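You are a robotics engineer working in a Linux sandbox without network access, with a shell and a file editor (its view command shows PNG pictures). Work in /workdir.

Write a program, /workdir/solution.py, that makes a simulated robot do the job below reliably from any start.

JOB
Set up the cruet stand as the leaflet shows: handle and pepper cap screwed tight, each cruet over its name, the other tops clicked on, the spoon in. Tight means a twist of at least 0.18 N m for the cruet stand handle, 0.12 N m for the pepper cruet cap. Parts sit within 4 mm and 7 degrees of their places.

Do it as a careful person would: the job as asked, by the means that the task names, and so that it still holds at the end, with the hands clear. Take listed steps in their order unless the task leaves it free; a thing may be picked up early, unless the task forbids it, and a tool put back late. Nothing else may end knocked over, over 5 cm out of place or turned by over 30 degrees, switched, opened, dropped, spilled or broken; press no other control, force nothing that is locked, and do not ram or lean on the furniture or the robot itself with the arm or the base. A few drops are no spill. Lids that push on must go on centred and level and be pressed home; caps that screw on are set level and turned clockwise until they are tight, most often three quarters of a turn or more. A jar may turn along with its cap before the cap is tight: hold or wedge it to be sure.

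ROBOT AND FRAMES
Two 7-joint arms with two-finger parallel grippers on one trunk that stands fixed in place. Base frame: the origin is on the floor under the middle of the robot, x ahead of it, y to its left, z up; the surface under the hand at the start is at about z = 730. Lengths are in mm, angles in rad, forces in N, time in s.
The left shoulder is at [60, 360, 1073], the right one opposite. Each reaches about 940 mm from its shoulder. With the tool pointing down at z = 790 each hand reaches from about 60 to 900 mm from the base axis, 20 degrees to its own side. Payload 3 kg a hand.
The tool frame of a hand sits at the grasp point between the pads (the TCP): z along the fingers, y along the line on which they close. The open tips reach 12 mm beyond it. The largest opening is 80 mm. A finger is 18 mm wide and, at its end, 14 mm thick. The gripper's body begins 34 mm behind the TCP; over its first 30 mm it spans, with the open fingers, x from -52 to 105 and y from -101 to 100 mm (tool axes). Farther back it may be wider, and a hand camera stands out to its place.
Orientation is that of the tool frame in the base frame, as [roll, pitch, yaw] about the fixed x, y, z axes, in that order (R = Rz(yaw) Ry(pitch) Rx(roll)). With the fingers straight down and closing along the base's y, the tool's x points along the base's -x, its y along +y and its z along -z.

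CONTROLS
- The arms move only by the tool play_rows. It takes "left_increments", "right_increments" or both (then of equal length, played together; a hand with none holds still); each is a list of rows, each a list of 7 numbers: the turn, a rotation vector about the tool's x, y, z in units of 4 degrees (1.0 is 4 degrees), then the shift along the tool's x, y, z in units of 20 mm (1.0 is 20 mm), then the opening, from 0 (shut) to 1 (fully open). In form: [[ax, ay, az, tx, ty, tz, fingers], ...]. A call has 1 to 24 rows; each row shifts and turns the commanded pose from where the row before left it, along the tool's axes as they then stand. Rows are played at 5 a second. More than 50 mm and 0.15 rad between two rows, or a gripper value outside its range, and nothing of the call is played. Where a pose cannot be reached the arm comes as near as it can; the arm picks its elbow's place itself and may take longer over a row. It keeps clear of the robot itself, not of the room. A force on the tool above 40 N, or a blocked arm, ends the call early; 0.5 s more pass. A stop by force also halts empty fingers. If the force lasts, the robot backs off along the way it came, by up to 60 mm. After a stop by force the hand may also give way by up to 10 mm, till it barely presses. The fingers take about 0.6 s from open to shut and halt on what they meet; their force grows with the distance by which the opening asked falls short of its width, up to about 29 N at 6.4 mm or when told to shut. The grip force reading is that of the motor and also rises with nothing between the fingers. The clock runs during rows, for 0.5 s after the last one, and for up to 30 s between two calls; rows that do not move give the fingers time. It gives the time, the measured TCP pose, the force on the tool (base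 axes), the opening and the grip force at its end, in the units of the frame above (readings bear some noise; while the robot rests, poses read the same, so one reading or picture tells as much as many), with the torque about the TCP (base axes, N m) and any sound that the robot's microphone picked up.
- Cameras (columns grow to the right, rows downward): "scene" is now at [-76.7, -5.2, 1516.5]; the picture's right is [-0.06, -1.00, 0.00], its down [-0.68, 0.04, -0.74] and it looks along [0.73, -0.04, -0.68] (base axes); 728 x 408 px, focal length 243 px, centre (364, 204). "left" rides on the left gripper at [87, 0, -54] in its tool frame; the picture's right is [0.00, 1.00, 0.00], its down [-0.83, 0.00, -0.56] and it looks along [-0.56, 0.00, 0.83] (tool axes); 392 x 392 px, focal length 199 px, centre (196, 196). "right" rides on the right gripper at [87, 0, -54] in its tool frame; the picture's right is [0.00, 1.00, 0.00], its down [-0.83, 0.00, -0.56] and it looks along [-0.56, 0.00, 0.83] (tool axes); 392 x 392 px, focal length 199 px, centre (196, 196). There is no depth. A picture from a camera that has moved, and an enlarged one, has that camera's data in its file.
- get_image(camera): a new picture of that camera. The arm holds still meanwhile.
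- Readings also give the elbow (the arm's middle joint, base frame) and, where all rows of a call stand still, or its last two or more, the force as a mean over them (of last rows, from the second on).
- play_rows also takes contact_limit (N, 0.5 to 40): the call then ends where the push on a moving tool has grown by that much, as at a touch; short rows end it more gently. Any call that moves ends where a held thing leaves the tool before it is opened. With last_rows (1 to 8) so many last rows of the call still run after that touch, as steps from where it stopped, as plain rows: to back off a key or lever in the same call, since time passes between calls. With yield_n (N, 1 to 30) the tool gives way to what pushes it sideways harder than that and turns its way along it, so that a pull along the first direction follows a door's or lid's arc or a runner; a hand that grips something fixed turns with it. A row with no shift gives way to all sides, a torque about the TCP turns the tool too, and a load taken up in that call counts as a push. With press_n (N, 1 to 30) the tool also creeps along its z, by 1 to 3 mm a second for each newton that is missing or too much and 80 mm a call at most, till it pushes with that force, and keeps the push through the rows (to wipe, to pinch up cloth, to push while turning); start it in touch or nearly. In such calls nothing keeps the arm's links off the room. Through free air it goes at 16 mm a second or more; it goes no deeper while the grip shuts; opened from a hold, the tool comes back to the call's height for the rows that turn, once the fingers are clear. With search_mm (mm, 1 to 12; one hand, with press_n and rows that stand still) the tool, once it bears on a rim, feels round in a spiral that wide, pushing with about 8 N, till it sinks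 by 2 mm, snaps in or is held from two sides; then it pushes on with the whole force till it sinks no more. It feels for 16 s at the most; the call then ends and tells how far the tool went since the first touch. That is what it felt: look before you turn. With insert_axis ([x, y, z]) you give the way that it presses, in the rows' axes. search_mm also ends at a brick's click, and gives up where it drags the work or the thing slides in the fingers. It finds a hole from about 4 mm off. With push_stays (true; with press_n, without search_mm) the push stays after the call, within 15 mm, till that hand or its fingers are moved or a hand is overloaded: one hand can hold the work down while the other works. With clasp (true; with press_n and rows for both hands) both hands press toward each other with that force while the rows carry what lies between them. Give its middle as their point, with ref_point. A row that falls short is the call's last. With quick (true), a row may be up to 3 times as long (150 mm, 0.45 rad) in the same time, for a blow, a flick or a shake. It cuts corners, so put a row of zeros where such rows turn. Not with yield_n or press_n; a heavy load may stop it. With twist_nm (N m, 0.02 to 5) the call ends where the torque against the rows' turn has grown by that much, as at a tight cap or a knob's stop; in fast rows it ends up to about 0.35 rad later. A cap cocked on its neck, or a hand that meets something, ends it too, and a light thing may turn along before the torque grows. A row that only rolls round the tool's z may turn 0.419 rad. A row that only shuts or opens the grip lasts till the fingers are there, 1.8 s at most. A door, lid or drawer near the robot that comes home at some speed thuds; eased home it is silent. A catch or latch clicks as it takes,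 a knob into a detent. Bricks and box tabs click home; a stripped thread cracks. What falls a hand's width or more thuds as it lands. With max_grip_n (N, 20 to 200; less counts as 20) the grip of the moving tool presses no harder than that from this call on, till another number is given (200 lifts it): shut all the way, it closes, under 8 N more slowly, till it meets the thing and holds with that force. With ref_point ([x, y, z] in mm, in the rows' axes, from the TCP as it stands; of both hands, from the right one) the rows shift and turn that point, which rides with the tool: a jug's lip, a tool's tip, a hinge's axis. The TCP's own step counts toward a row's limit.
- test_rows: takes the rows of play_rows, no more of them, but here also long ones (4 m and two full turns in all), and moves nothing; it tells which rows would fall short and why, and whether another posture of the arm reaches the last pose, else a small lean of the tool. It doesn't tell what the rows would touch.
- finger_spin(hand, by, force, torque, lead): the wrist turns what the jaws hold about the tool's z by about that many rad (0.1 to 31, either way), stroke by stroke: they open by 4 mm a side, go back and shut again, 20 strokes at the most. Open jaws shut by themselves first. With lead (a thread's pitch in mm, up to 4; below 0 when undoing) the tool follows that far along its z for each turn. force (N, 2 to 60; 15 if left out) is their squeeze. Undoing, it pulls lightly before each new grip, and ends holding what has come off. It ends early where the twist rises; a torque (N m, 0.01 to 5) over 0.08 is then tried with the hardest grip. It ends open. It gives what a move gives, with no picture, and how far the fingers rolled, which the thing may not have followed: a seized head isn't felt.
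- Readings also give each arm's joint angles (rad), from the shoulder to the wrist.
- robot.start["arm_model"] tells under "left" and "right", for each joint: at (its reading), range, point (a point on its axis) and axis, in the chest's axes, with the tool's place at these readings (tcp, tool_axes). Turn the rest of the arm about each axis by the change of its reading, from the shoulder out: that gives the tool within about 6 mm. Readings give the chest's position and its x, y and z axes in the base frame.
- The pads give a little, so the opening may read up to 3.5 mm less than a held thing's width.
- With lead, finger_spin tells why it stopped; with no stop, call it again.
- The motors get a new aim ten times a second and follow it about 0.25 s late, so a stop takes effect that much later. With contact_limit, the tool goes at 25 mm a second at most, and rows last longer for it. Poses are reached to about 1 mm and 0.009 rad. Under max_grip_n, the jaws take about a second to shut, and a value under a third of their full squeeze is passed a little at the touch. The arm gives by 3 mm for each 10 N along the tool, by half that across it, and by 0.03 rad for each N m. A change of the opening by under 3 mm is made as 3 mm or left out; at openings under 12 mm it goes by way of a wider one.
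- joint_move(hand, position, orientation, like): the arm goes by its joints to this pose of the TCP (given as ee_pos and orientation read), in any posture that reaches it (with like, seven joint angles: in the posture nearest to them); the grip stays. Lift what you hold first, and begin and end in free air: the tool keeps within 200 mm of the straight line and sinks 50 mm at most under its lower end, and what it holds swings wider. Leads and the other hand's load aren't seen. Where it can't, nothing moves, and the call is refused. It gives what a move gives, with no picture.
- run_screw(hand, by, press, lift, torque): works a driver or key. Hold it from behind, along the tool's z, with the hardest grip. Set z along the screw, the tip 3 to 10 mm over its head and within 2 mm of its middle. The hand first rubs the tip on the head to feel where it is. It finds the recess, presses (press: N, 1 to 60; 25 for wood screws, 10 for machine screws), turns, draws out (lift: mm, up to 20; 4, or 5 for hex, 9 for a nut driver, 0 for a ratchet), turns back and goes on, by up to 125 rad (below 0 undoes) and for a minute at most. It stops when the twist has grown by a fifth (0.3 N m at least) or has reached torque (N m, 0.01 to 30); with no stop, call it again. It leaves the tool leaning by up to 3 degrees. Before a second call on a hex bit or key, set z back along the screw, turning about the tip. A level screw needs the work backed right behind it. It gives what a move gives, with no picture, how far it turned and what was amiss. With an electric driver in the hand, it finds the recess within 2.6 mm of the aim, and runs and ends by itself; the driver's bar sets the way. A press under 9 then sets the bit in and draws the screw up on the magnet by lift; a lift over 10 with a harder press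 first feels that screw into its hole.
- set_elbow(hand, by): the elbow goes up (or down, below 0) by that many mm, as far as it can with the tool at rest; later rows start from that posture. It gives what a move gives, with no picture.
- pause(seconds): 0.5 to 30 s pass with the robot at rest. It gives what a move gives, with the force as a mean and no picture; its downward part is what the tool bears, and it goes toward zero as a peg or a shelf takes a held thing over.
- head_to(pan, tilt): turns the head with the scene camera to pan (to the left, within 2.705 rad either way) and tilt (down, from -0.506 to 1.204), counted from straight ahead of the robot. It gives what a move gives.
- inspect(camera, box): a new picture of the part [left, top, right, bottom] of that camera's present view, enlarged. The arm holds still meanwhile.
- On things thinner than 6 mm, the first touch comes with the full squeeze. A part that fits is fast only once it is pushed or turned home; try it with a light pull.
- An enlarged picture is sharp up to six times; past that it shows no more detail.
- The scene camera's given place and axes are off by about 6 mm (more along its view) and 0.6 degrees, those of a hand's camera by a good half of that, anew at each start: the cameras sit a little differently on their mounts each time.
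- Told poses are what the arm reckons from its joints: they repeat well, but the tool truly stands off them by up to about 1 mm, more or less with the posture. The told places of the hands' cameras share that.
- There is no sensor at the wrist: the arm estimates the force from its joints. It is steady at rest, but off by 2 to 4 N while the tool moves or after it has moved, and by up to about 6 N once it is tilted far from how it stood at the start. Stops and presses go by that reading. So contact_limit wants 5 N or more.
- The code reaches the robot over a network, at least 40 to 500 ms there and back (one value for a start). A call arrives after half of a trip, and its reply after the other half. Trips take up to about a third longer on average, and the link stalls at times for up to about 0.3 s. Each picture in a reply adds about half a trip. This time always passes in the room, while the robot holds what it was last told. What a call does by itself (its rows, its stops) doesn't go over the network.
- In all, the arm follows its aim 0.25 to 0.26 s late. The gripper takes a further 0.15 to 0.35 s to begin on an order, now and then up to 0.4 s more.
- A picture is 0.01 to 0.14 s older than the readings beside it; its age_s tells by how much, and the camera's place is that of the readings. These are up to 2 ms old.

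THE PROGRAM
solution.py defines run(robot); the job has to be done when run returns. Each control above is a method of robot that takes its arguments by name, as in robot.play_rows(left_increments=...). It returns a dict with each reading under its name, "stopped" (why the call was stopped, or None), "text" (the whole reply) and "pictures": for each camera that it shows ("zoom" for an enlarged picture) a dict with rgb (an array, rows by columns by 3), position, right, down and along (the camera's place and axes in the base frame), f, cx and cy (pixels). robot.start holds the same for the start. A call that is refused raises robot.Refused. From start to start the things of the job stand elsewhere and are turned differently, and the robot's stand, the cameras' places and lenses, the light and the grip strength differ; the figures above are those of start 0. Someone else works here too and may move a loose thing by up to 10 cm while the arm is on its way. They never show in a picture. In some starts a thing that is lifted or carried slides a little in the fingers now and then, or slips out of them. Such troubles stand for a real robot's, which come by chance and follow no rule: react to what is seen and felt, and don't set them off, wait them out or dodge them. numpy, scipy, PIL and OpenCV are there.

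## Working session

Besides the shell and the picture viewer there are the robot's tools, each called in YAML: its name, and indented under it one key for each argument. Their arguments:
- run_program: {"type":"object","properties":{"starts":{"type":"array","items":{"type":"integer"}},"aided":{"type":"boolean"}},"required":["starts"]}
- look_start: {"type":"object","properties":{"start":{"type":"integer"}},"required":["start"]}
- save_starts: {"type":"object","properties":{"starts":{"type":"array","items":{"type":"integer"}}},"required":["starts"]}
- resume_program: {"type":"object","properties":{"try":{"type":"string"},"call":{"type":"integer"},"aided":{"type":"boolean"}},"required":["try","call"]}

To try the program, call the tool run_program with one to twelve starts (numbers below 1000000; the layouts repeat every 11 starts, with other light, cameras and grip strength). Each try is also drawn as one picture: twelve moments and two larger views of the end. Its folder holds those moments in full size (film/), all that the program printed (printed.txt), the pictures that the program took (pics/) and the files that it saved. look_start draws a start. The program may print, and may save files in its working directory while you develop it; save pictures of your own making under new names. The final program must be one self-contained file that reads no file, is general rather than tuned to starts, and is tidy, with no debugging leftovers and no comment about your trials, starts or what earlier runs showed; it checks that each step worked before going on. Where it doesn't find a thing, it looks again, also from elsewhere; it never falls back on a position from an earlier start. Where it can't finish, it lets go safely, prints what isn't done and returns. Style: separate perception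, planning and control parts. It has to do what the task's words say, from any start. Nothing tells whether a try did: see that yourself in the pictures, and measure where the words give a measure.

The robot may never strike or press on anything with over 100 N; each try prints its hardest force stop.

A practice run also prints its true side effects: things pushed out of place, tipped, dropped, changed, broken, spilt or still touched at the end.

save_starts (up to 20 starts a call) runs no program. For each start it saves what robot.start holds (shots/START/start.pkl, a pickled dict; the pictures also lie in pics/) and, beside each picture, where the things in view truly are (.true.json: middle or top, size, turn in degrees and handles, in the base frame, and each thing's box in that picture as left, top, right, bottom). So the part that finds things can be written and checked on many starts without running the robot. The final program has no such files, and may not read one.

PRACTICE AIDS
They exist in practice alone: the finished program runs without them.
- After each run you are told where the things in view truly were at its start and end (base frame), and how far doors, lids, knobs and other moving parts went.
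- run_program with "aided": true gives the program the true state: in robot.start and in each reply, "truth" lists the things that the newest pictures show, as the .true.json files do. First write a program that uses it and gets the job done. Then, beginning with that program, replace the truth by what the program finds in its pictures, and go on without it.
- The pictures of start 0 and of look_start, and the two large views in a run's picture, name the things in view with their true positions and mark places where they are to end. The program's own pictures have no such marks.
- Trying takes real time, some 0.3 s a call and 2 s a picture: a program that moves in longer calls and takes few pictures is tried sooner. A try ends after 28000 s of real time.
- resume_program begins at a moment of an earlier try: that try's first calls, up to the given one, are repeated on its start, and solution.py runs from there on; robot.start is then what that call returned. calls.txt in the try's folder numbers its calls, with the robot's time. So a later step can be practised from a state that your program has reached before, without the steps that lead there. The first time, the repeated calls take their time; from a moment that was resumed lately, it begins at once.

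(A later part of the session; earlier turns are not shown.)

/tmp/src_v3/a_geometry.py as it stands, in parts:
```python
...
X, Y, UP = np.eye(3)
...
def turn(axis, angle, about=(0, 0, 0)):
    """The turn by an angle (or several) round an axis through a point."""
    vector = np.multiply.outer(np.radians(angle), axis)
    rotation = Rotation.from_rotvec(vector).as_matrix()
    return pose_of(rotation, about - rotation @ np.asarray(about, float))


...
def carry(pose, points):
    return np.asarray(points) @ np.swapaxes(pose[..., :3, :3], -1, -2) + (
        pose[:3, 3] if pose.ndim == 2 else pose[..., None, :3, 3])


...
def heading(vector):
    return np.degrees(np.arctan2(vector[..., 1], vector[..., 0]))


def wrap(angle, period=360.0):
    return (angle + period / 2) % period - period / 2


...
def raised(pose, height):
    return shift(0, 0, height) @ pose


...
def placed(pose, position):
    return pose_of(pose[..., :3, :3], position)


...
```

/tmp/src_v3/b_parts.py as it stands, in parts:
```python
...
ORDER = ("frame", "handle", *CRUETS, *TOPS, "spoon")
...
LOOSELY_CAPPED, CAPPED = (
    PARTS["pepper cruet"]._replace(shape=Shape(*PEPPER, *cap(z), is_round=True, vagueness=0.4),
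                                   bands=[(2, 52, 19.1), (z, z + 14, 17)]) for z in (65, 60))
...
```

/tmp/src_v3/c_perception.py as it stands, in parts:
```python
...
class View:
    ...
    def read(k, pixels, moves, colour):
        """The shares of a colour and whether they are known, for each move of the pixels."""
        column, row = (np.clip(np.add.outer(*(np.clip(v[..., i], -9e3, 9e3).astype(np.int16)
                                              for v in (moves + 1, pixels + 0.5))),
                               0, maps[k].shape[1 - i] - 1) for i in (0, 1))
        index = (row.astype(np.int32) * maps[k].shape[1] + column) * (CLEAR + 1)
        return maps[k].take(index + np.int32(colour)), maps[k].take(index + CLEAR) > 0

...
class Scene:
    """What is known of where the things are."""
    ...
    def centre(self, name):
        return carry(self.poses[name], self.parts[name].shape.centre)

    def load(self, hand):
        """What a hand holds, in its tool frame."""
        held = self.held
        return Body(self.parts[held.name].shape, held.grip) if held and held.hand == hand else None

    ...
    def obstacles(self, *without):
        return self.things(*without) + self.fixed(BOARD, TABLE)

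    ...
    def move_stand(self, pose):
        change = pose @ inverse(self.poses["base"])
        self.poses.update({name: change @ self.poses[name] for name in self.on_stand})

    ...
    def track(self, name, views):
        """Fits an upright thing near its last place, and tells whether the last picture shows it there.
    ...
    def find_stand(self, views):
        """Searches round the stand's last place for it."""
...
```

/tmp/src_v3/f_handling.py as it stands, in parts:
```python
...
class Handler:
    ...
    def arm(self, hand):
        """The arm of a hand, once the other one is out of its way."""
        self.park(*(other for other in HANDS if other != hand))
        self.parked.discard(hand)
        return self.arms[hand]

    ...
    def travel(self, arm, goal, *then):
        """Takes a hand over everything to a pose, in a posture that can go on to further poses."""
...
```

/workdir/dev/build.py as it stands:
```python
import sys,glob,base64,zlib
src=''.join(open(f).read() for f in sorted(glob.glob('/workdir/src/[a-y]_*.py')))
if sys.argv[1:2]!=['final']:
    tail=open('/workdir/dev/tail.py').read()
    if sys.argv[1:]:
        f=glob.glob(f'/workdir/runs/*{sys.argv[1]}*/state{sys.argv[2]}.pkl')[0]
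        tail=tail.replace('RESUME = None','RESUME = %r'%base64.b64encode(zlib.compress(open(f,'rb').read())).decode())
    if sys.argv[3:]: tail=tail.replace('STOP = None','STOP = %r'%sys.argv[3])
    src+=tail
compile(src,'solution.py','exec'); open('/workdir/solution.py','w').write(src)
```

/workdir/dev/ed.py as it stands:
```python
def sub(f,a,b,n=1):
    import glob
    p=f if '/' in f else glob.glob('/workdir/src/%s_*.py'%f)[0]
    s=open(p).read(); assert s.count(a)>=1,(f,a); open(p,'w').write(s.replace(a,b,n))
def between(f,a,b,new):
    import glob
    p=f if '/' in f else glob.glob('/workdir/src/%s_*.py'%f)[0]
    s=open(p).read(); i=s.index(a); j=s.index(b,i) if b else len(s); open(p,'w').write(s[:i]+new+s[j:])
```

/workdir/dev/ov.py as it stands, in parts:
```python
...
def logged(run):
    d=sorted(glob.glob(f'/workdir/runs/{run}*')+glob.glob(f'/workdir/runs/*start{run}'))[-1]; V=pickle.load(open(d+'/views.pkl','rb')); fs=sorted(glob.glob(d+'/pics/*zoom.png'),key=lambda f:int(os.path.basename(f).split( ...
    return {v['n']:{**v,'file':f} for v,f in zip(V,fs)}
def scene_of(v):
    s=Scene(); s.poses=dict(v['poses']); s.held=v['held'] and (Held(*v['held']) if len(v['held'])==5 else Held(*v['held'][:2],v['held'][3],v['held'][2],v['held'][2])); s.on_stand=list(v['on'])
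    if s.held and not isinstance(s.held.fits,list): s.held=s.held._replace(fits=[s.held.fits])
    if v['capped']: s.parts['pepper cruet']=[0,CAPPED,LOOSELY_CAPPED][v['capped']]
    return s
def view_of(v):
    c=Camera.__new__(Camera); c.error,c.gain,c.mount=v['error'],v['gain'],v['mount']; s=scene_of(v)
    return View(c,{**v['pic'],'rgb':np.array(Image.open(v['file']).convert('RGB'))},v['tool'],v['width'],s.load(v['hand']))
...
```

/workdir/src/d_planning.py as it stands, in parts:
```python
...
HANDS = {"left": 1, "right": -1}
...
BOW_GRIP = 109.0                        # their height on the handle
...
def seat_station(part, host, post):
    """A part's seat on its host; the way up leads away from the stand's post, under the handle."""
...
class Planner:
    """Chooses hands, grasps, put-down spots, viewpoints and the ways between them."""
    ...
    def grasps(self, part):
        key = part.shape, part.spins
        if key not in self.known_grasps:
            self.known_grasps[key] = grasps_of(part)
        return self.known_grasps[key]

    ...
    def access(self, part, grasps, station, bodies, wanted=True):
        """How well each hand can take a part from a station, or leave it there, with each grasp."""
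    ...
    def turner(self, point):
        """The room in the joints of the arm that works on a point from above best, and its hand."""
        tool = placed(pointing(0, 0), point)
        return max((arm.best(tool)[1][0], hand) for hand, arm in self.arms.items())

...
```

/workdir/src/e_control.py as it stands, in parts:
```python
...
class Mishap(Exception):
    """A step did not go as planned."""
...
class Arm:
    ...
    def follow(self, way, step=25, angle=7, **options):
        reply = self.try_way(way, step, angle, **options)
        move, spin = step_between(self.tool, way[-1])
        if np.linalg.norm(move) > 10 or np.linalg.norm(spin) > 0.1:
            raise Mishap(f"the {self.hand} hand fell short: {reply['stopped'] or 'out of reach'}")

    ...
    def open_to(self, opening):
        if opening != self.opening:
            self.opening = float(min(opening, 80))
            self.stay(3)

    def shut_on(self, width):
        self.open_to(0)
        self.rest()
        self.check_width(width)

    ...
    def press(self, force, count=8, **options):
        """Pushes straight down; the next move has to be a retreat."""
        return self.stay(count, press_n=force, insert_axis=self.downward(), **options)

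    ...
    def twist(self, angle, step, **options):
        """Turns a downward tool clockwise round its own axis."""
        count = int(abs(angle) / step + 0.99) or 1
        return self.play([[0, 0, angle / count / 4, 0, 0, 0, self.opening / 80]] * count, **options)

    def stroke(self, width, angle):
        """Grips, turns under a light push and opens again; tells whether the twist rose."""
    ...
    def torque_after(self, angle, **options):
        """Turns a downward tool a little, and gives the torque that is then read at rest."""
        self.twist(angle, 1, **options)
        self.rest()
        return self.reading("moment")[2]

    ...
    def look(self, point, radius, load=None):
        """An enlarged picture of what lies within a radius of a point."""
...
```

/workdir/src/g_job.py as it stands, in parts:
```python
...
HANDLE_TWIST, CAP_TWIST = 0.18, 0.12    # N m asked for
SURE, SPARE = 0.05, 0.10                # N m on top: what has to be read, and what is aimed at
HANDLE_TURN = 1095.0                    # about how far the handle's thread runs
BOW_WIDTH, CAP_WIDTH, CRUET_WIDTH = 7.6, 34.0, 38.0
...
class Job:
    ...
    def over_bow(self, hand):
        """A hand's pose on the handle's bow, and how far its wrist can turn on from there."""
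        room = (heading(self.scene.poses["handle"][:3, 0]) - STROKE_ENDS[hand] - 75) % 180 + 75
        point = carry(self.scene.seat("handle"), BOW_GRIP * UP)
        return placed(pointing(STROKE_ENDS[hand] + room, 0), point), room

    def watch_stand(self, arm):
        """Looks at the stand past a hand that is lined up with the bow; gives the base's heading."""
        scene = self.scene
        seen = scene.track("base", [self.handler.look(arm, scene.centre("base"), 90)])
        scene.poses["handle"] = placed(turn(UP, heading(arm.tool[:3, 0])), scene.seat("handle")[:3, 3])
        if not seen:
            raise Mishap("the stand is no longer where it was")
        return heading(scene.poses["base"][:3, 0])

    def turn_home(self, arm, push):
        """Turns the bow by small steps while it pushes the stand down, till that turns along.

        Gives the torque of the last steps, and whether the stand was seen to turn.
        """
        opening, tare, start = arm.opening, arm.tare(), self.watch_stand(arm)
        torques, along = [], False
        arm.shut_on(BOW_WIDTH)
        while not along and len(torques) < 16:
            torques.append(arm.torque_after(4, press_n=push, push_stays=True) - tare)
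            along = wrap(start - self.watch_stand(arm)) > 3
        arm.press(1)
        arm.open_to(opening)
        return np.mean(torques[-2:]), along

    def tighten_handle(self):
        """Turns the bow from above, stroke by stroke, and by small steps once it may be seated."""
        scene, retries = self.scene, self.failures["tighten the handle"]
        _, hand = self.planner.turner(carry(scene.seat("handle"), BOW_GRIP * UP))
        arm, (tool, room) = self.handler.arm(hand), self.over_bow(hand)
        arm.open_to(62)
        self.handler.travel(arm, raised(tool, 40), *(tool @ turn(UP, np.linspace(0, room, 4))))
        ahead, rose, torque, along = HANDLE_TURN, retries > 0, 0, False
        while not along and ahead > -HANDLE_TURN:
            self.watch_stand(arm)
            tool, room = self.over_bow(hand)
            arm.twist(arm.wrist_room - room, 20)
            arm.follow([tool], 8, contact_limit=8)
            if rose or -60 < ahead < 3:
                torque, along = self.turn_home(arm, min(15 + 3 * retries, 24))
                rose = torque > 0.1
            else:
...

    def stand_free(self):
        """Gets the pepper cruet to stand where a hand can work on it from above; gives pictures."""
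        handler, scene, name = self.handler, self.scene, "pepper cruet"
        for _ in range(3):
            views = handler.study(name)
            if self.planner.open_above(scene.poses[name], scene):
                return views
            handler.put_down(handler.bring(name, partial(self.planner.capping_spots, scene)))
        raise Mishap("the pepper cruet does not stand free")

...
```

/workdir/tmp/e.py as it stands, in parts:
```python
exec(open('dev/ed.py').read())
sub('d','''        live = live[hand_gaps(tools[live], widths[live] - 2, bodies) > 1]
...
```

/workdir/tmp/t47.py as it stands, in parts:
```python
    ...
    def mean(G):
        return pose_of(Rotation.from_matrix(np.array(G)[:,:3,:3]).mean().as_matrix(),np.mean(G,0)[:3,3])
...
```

```bash
cd /workdir && export OMP_NUM_THREADS=1 OPENBLAS_NUM_THREADS=1; python - <<'E'
exec(open('dev/ed.py').read())
between('g','    def watch_stand(self, arm):','    def stand_free(self):','''    def watch_stand(self, arm):
        """Looks down at the stand, and gives the base's heading."""
        scene = self.scene
        if not scene.track("base", [self.handler.look(arm, scene.centre("base"), 90)]):
            raise Mishap("the stand is no longer where it was")
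        return heading(scene.poses["base"][:3, 0])

    def note_bow(self, arm):
        """Notes that the bow is lined up with the fingers."""
        seat = self.scene.seat("handle")
        self.scene.poses["handle"] = placed(turn(UP, heading(arm.tool[:3, 0])), seat[:3, 3])

    def turn_home(self, arm, push):
        """Turns the bow by small steps while it pushes the stand down, till that turns along.

        Gives the torque of the last steps, and whether the stand was seen to turn.
        """
        opening, tare, start = arm.opening, arm.tare(), self.watch_stand(arm)
        torques, along, pushing = [], False, dict(press_n=push, push_stays=True)
        arm.shut_on(BOW_WIDTH)
        while not along and len(torques) < 21:
            torques.append(arm.torque_after(3, **pushing) - tare)
            self.note_bow(arm)
            along = wrap(start - self.watch_stand(arm)) > 3
        arm.twist(-2, 1, **pushing)
        arm.press(1)
        arm.open_to(opening)
        return np.mean(torques[-3:]), along

    def tighten_handle(self):
        """Turns the bow from above, stroke by stroke, and by small steps once it may be seated."""
        scene, retries = self.scene, self.failures["tighten the handle"]
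        _, hand = self.planner.turner(carry(scene.seat("handle"), BOW_GRIP * UP))
        arm, (tool, room) = self.handler.arm(hand), self.over_bow(hand)
        arm.open_to(62)
        self.handler.travel(arm, raised(tool, 40), *(tool @ turn(UP, np.linspace(0, room, 4))))
        self.watch_stand(arm)
        ahead, rose, torque, along = HANDLE_TURN, retries > 0, 0, False
        while not along and ahead > -HANDLE_TURN:
            tool, room = self.over_bow(hand)
            arm.twist(arm.wrist_room - room, 20)
            arm.follow([tool], 8, contact_limit=8)
            if rose or -60 < ahead < 3:
                torque, along = self.turn_home(arm, min(15 + 3 * retries, 24))
                rose = torque > 0.1
            else:
                rose = arm.stroke(BOW_WIDTH, min(180, room, ahead if ahead > 0 else 180))
            ahead -= max(room - arm.wrist_room, 20 * rose)
            self.note_bow(arm)
        arm.follow([raised(arm.tool, 40)], 15)
        self.watch_stand(arm)
        self.note_bow(arm)
        if not along or torque < HANDLE_TWIST + SURE:
            raise Mishap("the handle did not get tight")
        scene.poses["handle"] = raised(scene.poses["handle"], -3)
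        print(f"The handle is tight, with {torque:.2f} N m.")

''')
sub('g','''SURE, SPARE = 0.05, 0.10                # N m on top: what has to be read, and what is aimed at''','''SURE, SPARE = 0.05, 0.10                # N m on top: what has to be read, and what is aimed at''')
E
grep -n "SPARE" src/*.py; sed -n 1,60p dev/bench.py
```

```text
src/g_job.py:8:SURE, SPARE = 0.05, 0.10                # N m on top: what has to be read, and what is aimed at
src/g_job.py:178:                rose = arm.spin(CAP_TWIST + SPARE)
# study pairs of logged runs, with the true poses of the loose parts that they show
import sys,re; sys.argv=['x']+sys.argv[1:]; exec(open('dev/ov.py').read())
def pairs_of(run):
    d=sorted(glob.glob(f'/workdir/runs/{run}*'))[-1]; out=[]; cur=None
    for l in open(d+'/log.txt'):
        if l.startswith('study '): cur=[l[6:].split(' [')[0]]
        elif l.startswith('survey'): cur=None
        elif cur and l.startswith('    look'):
            cur.append(int(l.split()[1]))
            if len(cur)==3: out.append(tuple(cur)); cur=None
    return out
def true_of(s,n,V,t):
    part=s.parts[n]; B=s.things(n); best=None
    if n=='pepper cruet' and part is not PARTS[n]: return None
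    for az in range(0,360,20) if t['tilt']%180>3 or not part.shape.is_round else [0]:
        R=turn(UP,az)@turn(X,t['tilt']); p=placed(R,t['centre']-carry(R,part.shape.centre))
        f=fit(Body(part.shape,p),V,B,(1.5,1.5,1,1e-4,1e-4,25),(4,2.5,1.5,1))
        if np.linalg.norm(carry(f.pose,part.shape.centre)-t['centre'])<3.5 and (best is None or merit(f)>merit(best)): best=f
    return best
def cases(run):
    f=f'/workdir/tmp/bench_{run}.pkl'; Lg=logged(run)
    if not os.path.exists(f):
        out=[]; had=set()
        for name,a,b in pairs_of(run):
            s=scene_of(Lg[a]); V=[view_of(Lg[k]) for k in (a,b)]
            if name not in s.poses: continue
            for n in s.loose():
                t=Lg[a]['truth'].get(tname(n))
                if not t or np.linalg.norm(t['centre']-s.centre(name))>90: continue
                key=(n,tuple(t['centre']),n==name and a)
                if key in had: continue
                had.add(key); best=true_of(s,n,V,t)
                if best: out.append((n,a,b,best.pose,best.support,n==name))
        pickle.dump(out,open(f,'wb'))
    return Lg,pickle.load(open(f,'rb'))
RUNS=['035_start111','035_start112','035_start113','035_start114']+['036_start%d'%k for k in range(115,121)]
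```

```bash
cd /workdir && export OMP_NUM_THREADS=1 OPENBLAS_NUM_THREADS=1; python - <<'E'
exec(open('dev/ed.py').read())
between('g','''        opening, tare, start = arm.opening''','''        arm.twist(-2, 1''','''        opening, tare, pushing = arm.opening, arm.tare(), dict(press_n=push, push_stays=True)
        arm.shut_on(BOW_WIDTH)
        torques, headings, along = [], [self.watch_stand(arm)], False
        while not along and len(torques) < 21:
            torques.append(arm.torque_after(3, **pushing) - tare)
            self.note_bow(arm)
            headings.append(self.watch_stand(arm))
            along = wrap(headings[-3:][0] - headings[-1]) > 2.5
''')
E
python dev/build.py; cat > dev/bowcheck.py <<'E'
import pickle,glob,sys
exec(''.join(open(f).read() for f in sorted(glob.glob('/workdir/src/[a-f]_*.py'))))
st=pickle.load(open('/workdir/runs/054_start157/state603.pkl','rb'))
pl=Planner(st['start'])
for where in ((745,40),(745,-90),(735,115),(800,-57),(680,0)):
  for byaw,rel in ((0,97),(-7,85),(-7,72),(-20,72)):
    sc=Scene(); z=st['scene']['poses']['base'][2,3]
    sc.poses={'board':placed(st['scene']['poses']['board'],(745,where[1],z-12)),'base':placed(turn(UP,byaw),(*where,z))}
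    sc.poses['leaflet']=placed(st['scene']['poses']['leaflet'],(980,where[1],z-12))
    sc.poses['frame']=sc.seat('frame'); sc.poses['handle']=raised(sc.seat('handle')@turn(UP,rel-125),-3); sc.parts['pepper cruet']=CAPPED
    out=[]
    for n in ORDER[2:]:
        part=sc.parts[n]; g=pl.grasps(part); s=seat_station(part,sc.poses[part.host],sc.centre('base'))
        a=pl.access(part,g,s,sc.obstacles(n))
        out.append('%d/%d'%tuple(np.isfinite(a[h].cost).sum() for h in HANDS)); sc.poses[n]=sc.seat(n)
    print(where,byaw,rel,' '.join('%9s'%o for o in out),flush=True)
E
time python dev/bowcheck.py
```

```text
(745, 40) 0 97      23/0   137/168      0/35     25/19     221/0   616/823     58/39   184/148
(745, 40) -7 85       9/0   145/162      0/49     33/14     137/0   598/770     62/34   205/141
(745, 40) -7 72       6/0   133/148      0/57     35/16     141/0   577/758     63/34   259/141
(745, 40) -20 72       2/0   143/149      0/91      31/2      60/0   648/740     59/21   234/106
(745, -90) 0 97       8/0   104/163      0/40     26/30     92/18   398/789     62/55   191/175
(745, -90) -7 85       5/0   110/156      0/69     27/31     90/10   467/783     59/46   192/175
(745, -90) -7 72       5/0   103/142      0/78     29/33     103/2   452/772     60/46   242/177
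(745, -90) -20 72       0/0   118/150     0/112     31/22      25/0   532/744     59/34   225/147
(735, 115) 0 97      30/0   143/167      0/16      31/5     288/0   648/774     57/25   186/120
(735, 115) -7 85      16/0   154/163      0/49      33/0     188/0   696/779     57/18   193/101
(735, 115) -7 72      13/0   140/150      0/57      35/0     183/0   674/765     58/18    245/98
(735, 115) -20 72       4/0   152/151     18/89      31/0      87/0   737/731      59/8    233/56
(800, -57) 0 97       0/0    93/163      0/18     25/22      20/0   375/773     61/43   192/157
(800, -57) -7 85       0/0   105/162      0/25     30/18      20/0   423/790     55/35   194/147
(800, -57) -7 72       0/0    98/148      0/33     32/20      22/0   416/778     56/35   225/147
(800, -57) -20 72       0/0   115/143      0/75      35/7       4/0   532/772     49/24   197/114
(680, 0) 0 97      43/0   140/177      0/70     26/33    398/17   612/844     66/51   196/171
(680, 0) -7 85      31/0   144/167      0/97     29/26    296/10   602/784     59/46   200/167
Still running in the background as job /tmp/bash_jobs.1000/9e1b366a8927 (pid 14084).
```

```bash
cd /workdir && kill -- -$(cat /tmp/bash_jobs.1000/9e1b366a8927/pid) 2>/dev/null; export OMP_NUM_THREADS=1 OPENBLAS_NUM_THREADS=1; python - <<'E'
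exec(open('dev/ed.py').read())
sub('g','''        arm.twist(-2, 1, **pushing)
        arm.press(1)
        arm.open_to(opening)
''','''        arm.press(1)
        if along:
            self.square_up(arm)
        arm.open_to(opening)
''')
sub('g','''    def turn_home(self, arm, push):''','''    def square_up(self, arm):
        """Takes the stand's weight by its tight handle, and turns it back square to the board."""
        scene, angle = self.scene, -self.watch_stand(arm)
        tool, angle = arm.tool, wrap(angle + heading(scene.poses["board"][:3, 0]), 90)
        back = turn(UP, angle, tool[:3, 3])
        arm.follow([raised(tool, 4), back @ raised(tool, 4), back @ tool], 2, 2)
        scene.move_stand(back @ scene.poses["base"])

    def turn_home(self, arm, push):''')
sub('g','''        scene, angle = self.scene, -self.watch_stand(arm)
        tool, angle = arm.tool, wrap(angle + heading(scene.poses["board"][:3, 0]), 90)
        back = turn(UP, angle, tool[:3, 3])
''','''        scene, tool = self.scene, arm.tool
        skew = wrap(self.watch_stand(arm) - heading(scene.poses["board"][:3, 0]), 90)
        back = turn(UP, -skew, tool[:3, 3])
''')
E
sed -n '/def over_bow/,/def stand_free/p' src/g_job.py; grep -n "def turn" -A14 src/a_geometry.py; python dev/build.py 054_start159 300 "set the cap on"
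```

```text
    def over_bow(self, hand):
        """A hand's pose on the handle's bow, and how far its wrist can turn on from there."""
        room = (heading(self.scene.poses["handle"][:3, 0]) - STROKE_ENDS[hand] - 75) % 180 + 75
        point = carry(self.scene.seat("handle"), BOW_GRIP * UP)
        return placed(pointing(STROKE_ENDS[hand] + room, 0), point), room

    def watch_stand(self, arm):
        """Looks down at the stand, and gives the base's heading."""
        scene = self.scene
        if not scene.track("base", [self.handler.look(arm, scene.centre("base"), 90)]):
            raise Mishap("the stand is no longer where it was")
        return heading(scene.poses["base"][:3, 0])

    def note_bow(self, arm):
        """Notes that the bow is lined up with the fingers."""
        seat = self.scene.seat("handle")
        self.scene.poses["handle"] = placed(turn(UP, heading(arm.tool[:3, 0])), seat[:3, 3])

    def square_up(self, arm):
        """Takes the stand's weight by its tight handle, and turns it back square to the board."""
        scene, tool = self.scene, arm.tool
        skew = wrap(self.watch_stand(arm) - heading(scene.poses["board"][:3, 0]), 90)
        back = turn(UP, -skew, tool[:3, 3])
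        arm.follow([raised(tool, 4), back @ raised(tool, 4), back @ tool], 2, 2)
        scene.move_stand(back @ scene.poses["base"])

    def turn_home(self, arm, push):
        """Turns the bow by small steps while it pushes the stand down, till that turns along.

        Gives the torque of the last steps, and whether the stand was seen to turn.
        """
        opening, tare, pushing = arm.opening, arm.tare(), dict(press_n=push, push_stays=True)
        arm.shut_on(BOW_WIDTH)
        torques, headings, along = [], [self.watch_stand(arm)], False
        while not along and len(torques) < 21:
            torques.append(arm.torque_after(3, **pushing) - tare)
            self.note_bow(arm)
            headings.append(self.watch_stand(arm))
            along = wrap(headings[-3:][0] - headings[-1]) > 2.5
        arm.press(1)
        if along:
            self.square_up(arm)
        arm.open_to(opening)
        return np.mean(torques[-3:]), along

    def tighten_handle(self):
        """Turns the bow from above, stroke by stroke, and by small steps once it may be seated."""
        scene, retries = self.scene, self.failures["tighten the handle"]
        _, hand = self.planner.turner(carry(scene.seat("handle"), BOW_GRIP * UP))
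        arm, (tool, room) = self.handler.arm(hand), self.over_bow(hand)
        arm.open_to(62)
        self.handler.travel(arm, raised(tool, 40), *(tool @ turn(UP, np.linspace(0, room, 4))))
        self.watch_stand(arm)
        ahead, rose, torque, along = HANDLE_TURN, retries > 0, 0, False
        while not along and ahead > -HANDLE_TURN:
            tool, room = self.over_bow(hand)
            arm.twist(arm.wrist_room - room, 20)
            arm.follow([tool], 8, contact_limit=8)
            if rose or -60 < ahead < 3:
                torque, along = self.turn_home(arm, min(15 + 3 * retries, 24))
                rose = torque > 0.1
            else:
                rose = arm.stroke(BOW_WIDTH, min(180, room, ahead if ahead > 0 else 180))
            ahead -= max(room - arm.wrist_room, 20 * rose)
            self.note_bow(arm)
        arm.follow([raised(arm.tool, 40)], 15)
        self.watch_stand(arm)
        self.note_bow(arm)
        if not along or torque < HANDLE_TWIST + SURE:
            raise Mishap("the handle did not get tight")
        scene.poses["handle"] = raised(scene.poses["handle"], -3)
        print(f"The handle is tight, with {torque:.2f} N m.")

    def stand_free(self):
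47:def turn(axis, angle, about=(0, 0, 0)):
48-    """The turn by an angle (or several) round an axis through a point."""
49-    vector = np.multiply.outer(np.radians(angle), axis)
50-    rotation = Rotation.from_rotvec(vector).as_matrix()
51-    return pose_of(rotation, about - rotation @ np.asarray(about, float))
52-
53-
54-def inverse(pose):
55-    rotation = np.swapaxes(pose[..., :3, :3], -1, -2)
56-    return pose_of(rotation, -(rotation @ pose[..., :3, 3:])[..., 0])
57-
58-
59-def carry(pose, points):
60-    return np.asarray(points) @ np.swapaxes(pose[..., :3, :3], -1, -2) + (
61-        pose[:3, 3] if pose.ndim == 2 else pose[..., None, :3, 3])
```

resume_program:
  try: "054_start159"
  call: 300
  aided: true

```text
start 159: the program ran to its end; ended at 742 s after 160 calls; force stops 0; side effects: none; picture: runs/055_start159/film.png
truly, at the start (base frame, mm): cruet stand base middle [736.0, 112.0, 782.0], turned -89.0 degrees; cruet ring frame middle [851.0, -201.0, 752.0], turned 49.0 degrees; oil cruet middle [849.0, 112.0, 784.0], turned -95.0 degrees; vinegar cruet middle [664.0, 443.0, 784.0], turned 152.0 degrees; pepper cruet middle [875.0, 393.0, 777.0], turned -122.0 degrees; mustard cruet middle [852.0, 240.0, 774.0], turned -42.0 degrees; mustard spoon middle [726.0, -219.0, 751.0], turned -131.0 degrees; cruet stand handle middle [643.0, -57.0, 749.0], turned 7.0 degrees; oil stopper middle [613.0, 178.0, 752.0], turned -160.0 degrees; vinegar stopper middle [738.0, 219.0, 752.0], turned 2.0 degrees; pepper cruet cap middle [632.0, -174.0, 755.0], turned 50.0 degrees; mustard cruet lid middle [774.0, -34.0, 750.0], turned 54.0 degrees; green baize board middle [736.0, 112.0, 758.0], turned -89.0 degrees
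truly, at the end (base frame, mm): cruet stand base middle [736.0, 114.0, 782.0], turned -105.0 degrees; cruet ring frame middle [736.0, 115.0, 797.0], turned 74.0 degrees; oil cruet middle [849.0, 112.0, 784.0], turned -95.0 degrees; vinegar cruet middle [665.0, 443.0, 784.0], turned 152.0 degrees; pepper cruet middle [875.0, 393.0, 777.0], turned -122.0 degrees; mustard cruet middle [853.0, 239.0, 774.0], turned -42.0 degrees; mustard spoon middle [726.0, -218.0, 751.0], turned -131.0 degrees; cruet stand handle middle [736.0, 114.0, 866.0], turned 69.0 degrees; oil stopper middle [741.0, -117.0, 752.0], turned 40.0 degrees; vinegar stopper middle [739.0, 219.0, 752.0], turned 2.0 degrees; pepper cruet cap middle [632.0, -174.0, 755.0], turned 50.0 degrees; mustard cruet lid middle [774.0, -35.0, 750.0], turned 54.0 degrees; green baize board middle [736.0, 111.0, 758.0], turned -89.0 degrees; cruet stand leaflet middle [1080.0, 165.0, 863.0], turned -95.0 degrees
The handle is tight, with 0.55 N m.
```

```bash
cd /workdir && grep -vE "^    look|track base" runs/055_start159/log.txt | sed 's/ q \[[^]]*\]//' | cut -c1-170 | tail -42;  grep -E "watch_stand" runs/055_start159/log.txt | awk '{printf "%s ", $2}'
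```

```text
    409 play_ l 3 {'press_n': 15} [736.5 112.8 916.4] az-91 l0 r0 F [-2.2  2.5 14.7] Mz 0.56 w 9.1  
   torque_after 0.52 other 0.29
   watch_stand -0.5 err [0.6 1.2 2. ] t0/0 y88/96@0
    413 play_ l 3 {'press_n': 15} [736.7 112.5 916.3] az-94 l0 r0 F [-1.5  2.4 17.2] Mz 0.75 w 9.8  
   torque_after 0.71 other 0.28
   watch_stand -0.7 err [0.6 1.1 2.1] t0/0 y85/95@0
    417 play_ l 3 {'press_n': 15} [736.7 112.4 916. ] az-97 l1 r0 F [-1.9  0.5 14.7] Mz 0.64 w 10.4  
   torque_after 0.54 other 0.28
   watch_stand -0.8 err [0.8 1.2 2.2] t0/0 y82/93@0
    421 play_ l 3 {'press_n': 15} [736.6 112.6 915.7] az-100 l1 r0 F [ 0.9 -0.5 15.6] Mz 0.5 w 10.9  
   torque_after 0.43 other 0.27
   watch_stand -1.0 err [0.6 1.4 2.1] t0/0 y79/92@0
    425 play_ l 3 {'press_n': 15} [736.7 112.5 915.5] az-104 l0 r0 F [-1.3  0.6 16.3] Mz 0.51 w 11.5  
   torque_after 0.45 other 0.29
   watch_stand -1.1 err [1.  1.2 2.3] t0/0 y76/90@0
    429 play_ l 3 {'press_n': 15} [736.8 112.2 915.3] az-106 l0 r0 F [-0.8  1.9 14. ] Mz 0.59 w 12.0  
   torque_after 0.48 other 0.30
   watch_stand -1.8 err [0.9 1.  2.1] t0/0 y73/89@0
    433 play_ l 3 {'press_n': 15} [736.7 112.1 914.9] az-110 l0 r0 F [-2.9  1.6 16.3] Mz 0.58 w 12.6  
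   torque_after 0.48 other 0.29
   watch_stand -2.3 err [0.7 0.9 2.2] t0/0 y70/87@0
    437 play_ l 3 {'press_n': 15} [736.8 112.1 914.7] az-112 l1 r0 F [-1.3  1.1 14.7] Mz 0.61 w 13.1  
   torque_after 0.52 other 0.26
   watch_stand -2.7 err [1.  1.1 2.3] t0/0 y67/86@0
    441 play_ l 3 {'press_n': 15} [736.7 112.  914.4] az-115 l0 r0 F [-1.   0.4 14.1] Mz 0.66 w 13.8  
   torque_after 0.57 other 0.26
   watch_stand -3.2 err [0.7 0.8 2. ] t0/0 y64/84@0
    445 play_ l 3 {'press_n': 15} [736.5 112.2 914. ] az-118 l0 r0 F [ 1.7 -0.1 13.8] Mz 0.44 w 14.1  
   torque_after 0.41 other 0.23
   watch_stand -4.2 err [0.8 0.9 2.1] t0/0 y61/82@0
    449 play_ l 3 {'press_n': 15} [736. 112. 912.] az-122 l0 r0 F [ 0.   0.6 12.4] Mz 0.63 w 13.1  
   torque_after 0.61 other 0.24
   watch_stand -8.1 err [1.2 1.2 2.1] t0/0 y55/77@0
    453 play_ l 8 {'press_n': 1} [735.  113.  910.5] az-122 l0 r0 F [-3.6  0.4  2. ] Mz 0.23 w 7.7  
   watch_stand -10.1 err [1.7 0.9 0.6] t0/0 y53/59@0
    456 play_ l 11  [736.1 113.5 910.7] az-111 l0 r0 F [ 2.2 -0.3  1.2] Mz -0.01 w 7.7  
    457 play_ l 3  [735.5 113.3 909.4] az-111 l0 r0 F [-0.1  2.3  1.2] Mz -0.02 w 62.1  
   turn_home 0.55 True
    458 play_ l 3  [735.  113.6 949.5] az-111 l0 r0 F [-0.6  1.2  0.5] Mz -0.05 w 62.1  
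   watch_stand 0.5 err [1.4 1.7 0.8] t0/0 y68/69@0
===== set the cap on () call 460 [356s]
END [356s]
1.0 0.7 0.4 0.3 0.2 0.0 -0.1 -0.2 -0.4 -0.5 -0.7 -0.8 -1.0 -1.1 -1.8 -2.3 -2.7 -3.2 -4.2 -8.1 -10.1 0.5 
```

```bash
cd /workdir && grep -E "track base" runs/055_start159/log.txt | tail -9 | cut -c1-120;  grep -E "play_" runs/055_start159/log.txt | tail -26 | head -12 | sed 's/ q \[[^]]*\]//' | cut -c1-130; ls runs/055_start159/pics | tail -4; sed -n 1,30p dev/ov.py | head -50
```

```text
   track base True 1 views s0.50/0.50 seen 1672/1667 err [1.  1.2 0.7] t0/0 y-1/-91@0
   track base True 1 views s0.49/0.49 seen 1655/1655 err [0.9 1.  0.5] t0/0 y-2/-91@0
   track base True 1 views s0.49/0.49 seen 1648/1626 err [0.7 0.9 0.6] t0/0 y-2/-92@0
   track base True 1 views s0.49/0.50 seen 1621/1626 err [1.  1.1 0.8] t0/0 y-3/-92@0
   track base True 1 views s0.49/0.49 seen 1602/1615 err [0.7 0.8 0.5] t0/0 y-3/-93@0
   track base True 1 views s0.49/0.49 seen 1609/1618 err [0.8 0.9 0.6] t0/0 y-4/-94@0
   track base True 1 views s0.49/0.49 seen 1616/1621 err [1.2 1.2 0.5] t0/0 y-8/-97@0
   track base True 1 views s0.29/0.30 seen 1630/1631 err [ 1.7  0.9 -1. ] t0/0 y-10/-115@0
   track base True 1 views s0.29/0.31 seen 1648/1649 err [ 1.4  1.7 -0.7] t0/0 y0/-105@0
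    371 play_ l 2  [735.2 113.  919.9] az-65 l0 r0 F [ 0.3 -0.1 -0.3] Mz -0.15 w 61.8  
    373 play_ l 2  [735.2 113.6 919.9] az-66 l0 r0 F [0.1 1.1 0.3] Mz -0.04 w 61.8  
    375 play_ l 2  [735.2 113.6 919.9] az-68 l0 r0 F [0.9 0.8 0.9] Mz -0.09 w 61.8  
    377 play_ l 3  [735.6 113.5 919.9] az-68 l0 r0 F [ 1.5  1.1 -0.4] Mz 0.05 w 7.4  
    381 play_ l 3 {'press_n': 15} [735.9 113.4 919.8] az-71 l0 r0 F [-5.9  1.  13.3] Mz 0.32 w 7.4  
    385 play_ l 3 {'press_n': 15} [736.1 113.3 919.4] az-74 l0 r0 F [-3.4  3.6 15. ] Mz 0.3 w 7.7  
    389 play_ l 3 {'press_n': 15} [736.4 113.2 918.7] az-77 l0 r0 F [-1.9  3.  15.4] Mz 0.35 w 7.8  
    393 play_ l 3 {'press_n': 15} [736.5 113.1 918.4] az-80 l0 r0 F [-3.5  3.1 13.8] Mz 0.51 w 7.8  
    397 play_ l 3 {'press_n': 15} [736.4 112.8 918. ] az-83 l0 r0 F [-2.1  1.2 16.4] Mz 0.43 w 8.0  
    401 play_ l 3 {'press_n': 15} [736.4 112.8 917.6] az-85 l0 r0 F [-2.   0.  14.3] Mz 0.56 w 8.3  
    405 play_ l 3 {'press_n': 15} [736.4 112.9 916.9] az-89 l0 r0 F [-1.   1.4 12.7] Mz 0.39 w 8.8  
    409 play_ l 3 {'press_n': 15} [736.5 112.8 916.4] az-91 l0 r0 F [-2.2  2.5 14.7] Mz 0.56 w 9.1  
503_zoom.json
503_zoom.png
508_zoom.json
508_zoom.png
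# ov.py RUN n[,n..] [radius name] : overlays of logged looks with the poses known at the next look
import sys; sys.path.insert(0,'dev'); from lib import *
g=load(); globals().update(g)
from PIL import Image
def logged(run):
    d=sorted(glob.glob(f'/workdir/runs/{run}*')+glob.glob(f'/workdir/runs/*start{run}'))[-1]; V=pickle.load(open(d+'/views.pkl','rb')); fs=sorted(glob.glob(d+'/pics/*zoom.png'),key=lambda f:int(os.path.basename(f).split('_')[0]))[-len(V):]
    return {v['n']:{**v,'file':f} for v,f in zip(V,fs)}
def scene_of(v):
    s=Scene(); s.poses=dict(v['poses']); s.held=v['held'] and (Held(*v['held']) if len(v['held'])==5 else Held(*v['held'][:2],v['held'][3],v['held'][2],v['held'][2])); s.on_stand=list(v['on'])
    if s.held and not isinstance(s.held.fits,list): s.held=s.held._replace(fits=[s.held.fits])
    if v['capped']: s.parts['pepper cruet']=[0,CAPPED,LOOSELY_CAPPED][v['capped']]
    return s
def view_of(v):
    c=Camera.__new__(Camera); c.error,c.gain,c.mount=v['error'],v['gain'],v['mount']; s=scene_of(v)
    return View(c,{**v['pic'],'rgb':np.array(Image.open(v['file']).convert('RGB'))},v['tool'],v['width'],s.load(v['hand']))
if __name__=='sol' and sys.argv[0].endswith('ov.py'):
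    Lg=logged(sys.argv[1]); ims=[]; ks=sorted(Lg)
    for n in map(int,sys.argv[2].split(',')):
        v=Lg[n]; w=view_of(v); s=scene_of(v); nx=scene_of(Lg[ks[min(ks.index(n)+1,len(ks)-1)]])
        if (nx.held and nx.held.name)==(s.held and s.held.name) and nx.parts==s.parts: s=nx
        B=[s.body(k) for k in s.poses if k not in ('board','leaflet',s.held and s.held.name)]
        if s.held: B.append(Body(s.parts[s.held.name].shape,w.tool@s.held.grip)); w.riders=w.riders[:3]
        ims.append(label(overlay(g,w,B,size=int(os.environ.get('S',392)),others=B),str(n)))
    sheet(ims,int(os.environ.get('C',min(len(ims),3))))
```

```bash
cd /workdir && export OMP_NUM_THREADS=1 OPENBLAS_NUM_THREADS=1; cat > /tmp/t.py <<'E'
import sys,time; sys.argv=['x']; exec(open('dev/ov.py').read())
for run in ('055_start159','054_start156'):
  Lg=logged(run); ks=sorted(Lg)
  if run.startswith('054'):
      import re
      txt=open('/workdir/runs/054_start156/log.txt').read().split('===== tighten the handle')[1].split('=====')[0]
      ks=[int(k) for k in re.findall(r'look (\d+)',txt)]
  for n in ks[:2]+ks[-7:]:
    v=Lg[n]; w=view_of(v); s=scene_of(v); s2=scene_of(v); t=time.time(); r=s.find_stand([w]); dt=time.time()-t
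    r2=s2.track('base',[w]); 
    s3=scene_of(v); s3.move_stand(turn(UP,25,s3.centre('base'))@s3.poses['base']); r3=s3.find_stand([w])
    print(n,r,'%.1f'%heading(s.poses['base'][:3,0]),s.centre('base').round(1),'%.1fs'%dt,'| track',r2,'%.1f'%heading(s2.poses['base'][:3,0]),'| from 25 off',r3,'%.1f'%heading(s3.poses['base'][:3,0]),'true',v['truth'].get('cruet stand base',{}).get('yaw',0)+90)
E
python /tmp/t.py
```

```text
305 True 1.0 [735.3 113.7 782.5] 11.9s | track True 1.0 | from 25 off True 1.0 true 1.0
380 True 0.7 [736.5 114.6 782.5] 11.2s | track True 0.7 | from 25 off True 0.7 true 1.0
436 True -2.3 [737.7 113.9 782.5] 10.9s | track True -2.3 | from 25 off True -2.3 true -2.0
440 True -2.8 [738.  114.  782.5] 11.8s | track True -2.7 | from 25 off True -2.8 true -2.0
444 True -3.2 [737.7 113.8 782.5] 12.5s | track True -3.2 | from 25 off True -3.2 true -3.0
448 True -4.2 [737.8 113.9 782.5] 11.2s | track True -4.2 | from 25 off True -4.2 true -4.0
452 True -8.2 [737.2 114.2 782.5] 11.5s | track True -8.1 | from 25 off True -8.2 true -7.0
455 True -25.8 [736.5 114.9 782.5] 11.8s | track True -10.1 | from 25 off True -25.8 true -25.0
460 True -16.0 [737.4 115.4 782.5] 11.0s | track True 0.5 | from 25 off True -16.0 true -15.0
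304 True 0.2 [724.9  90.8 782.1] 11.2s | track True 0.2 | from 25 off False 25.3 true 0.0
314 True 3.5 [725.4  90.4 782.1] 12.1s | track True 3.5 | from 25 off True 3.6 true 4.0
417 True 1.8 [730.5  90.7 782.1] 11.5s | track True 1.9 | from 25 off False 27.1 true 2.0
421 True 1.7 [730.2  91.  782.1] 11.4s | track True 1.7 | from 25 off False 26.9 true 2.0
425 True 1.5 [730.5  90.9 782.1] 10.2s | track True 1.5 | from 25 off False 26.7 true 2.0
429 True 1.2 [730.5  90.8 782.1] 11.3s | track True 1.3 | from 25 off False 26.5 true 2.0
433 True 0.5 [730.4  91.2 782.1] 12.0s | track True 0.6 | from 25 off False 26.3 true 1.0
437 True -1.4 [730.7  91.  782.1] 11.9s | track True -1.3 | from 25 off False 25.6 true -1.0
441 True -5.7 [728.8  91.6 782.1] 11.6s | track True -5.6 | from 25 off True -5.7 true -5.0
```

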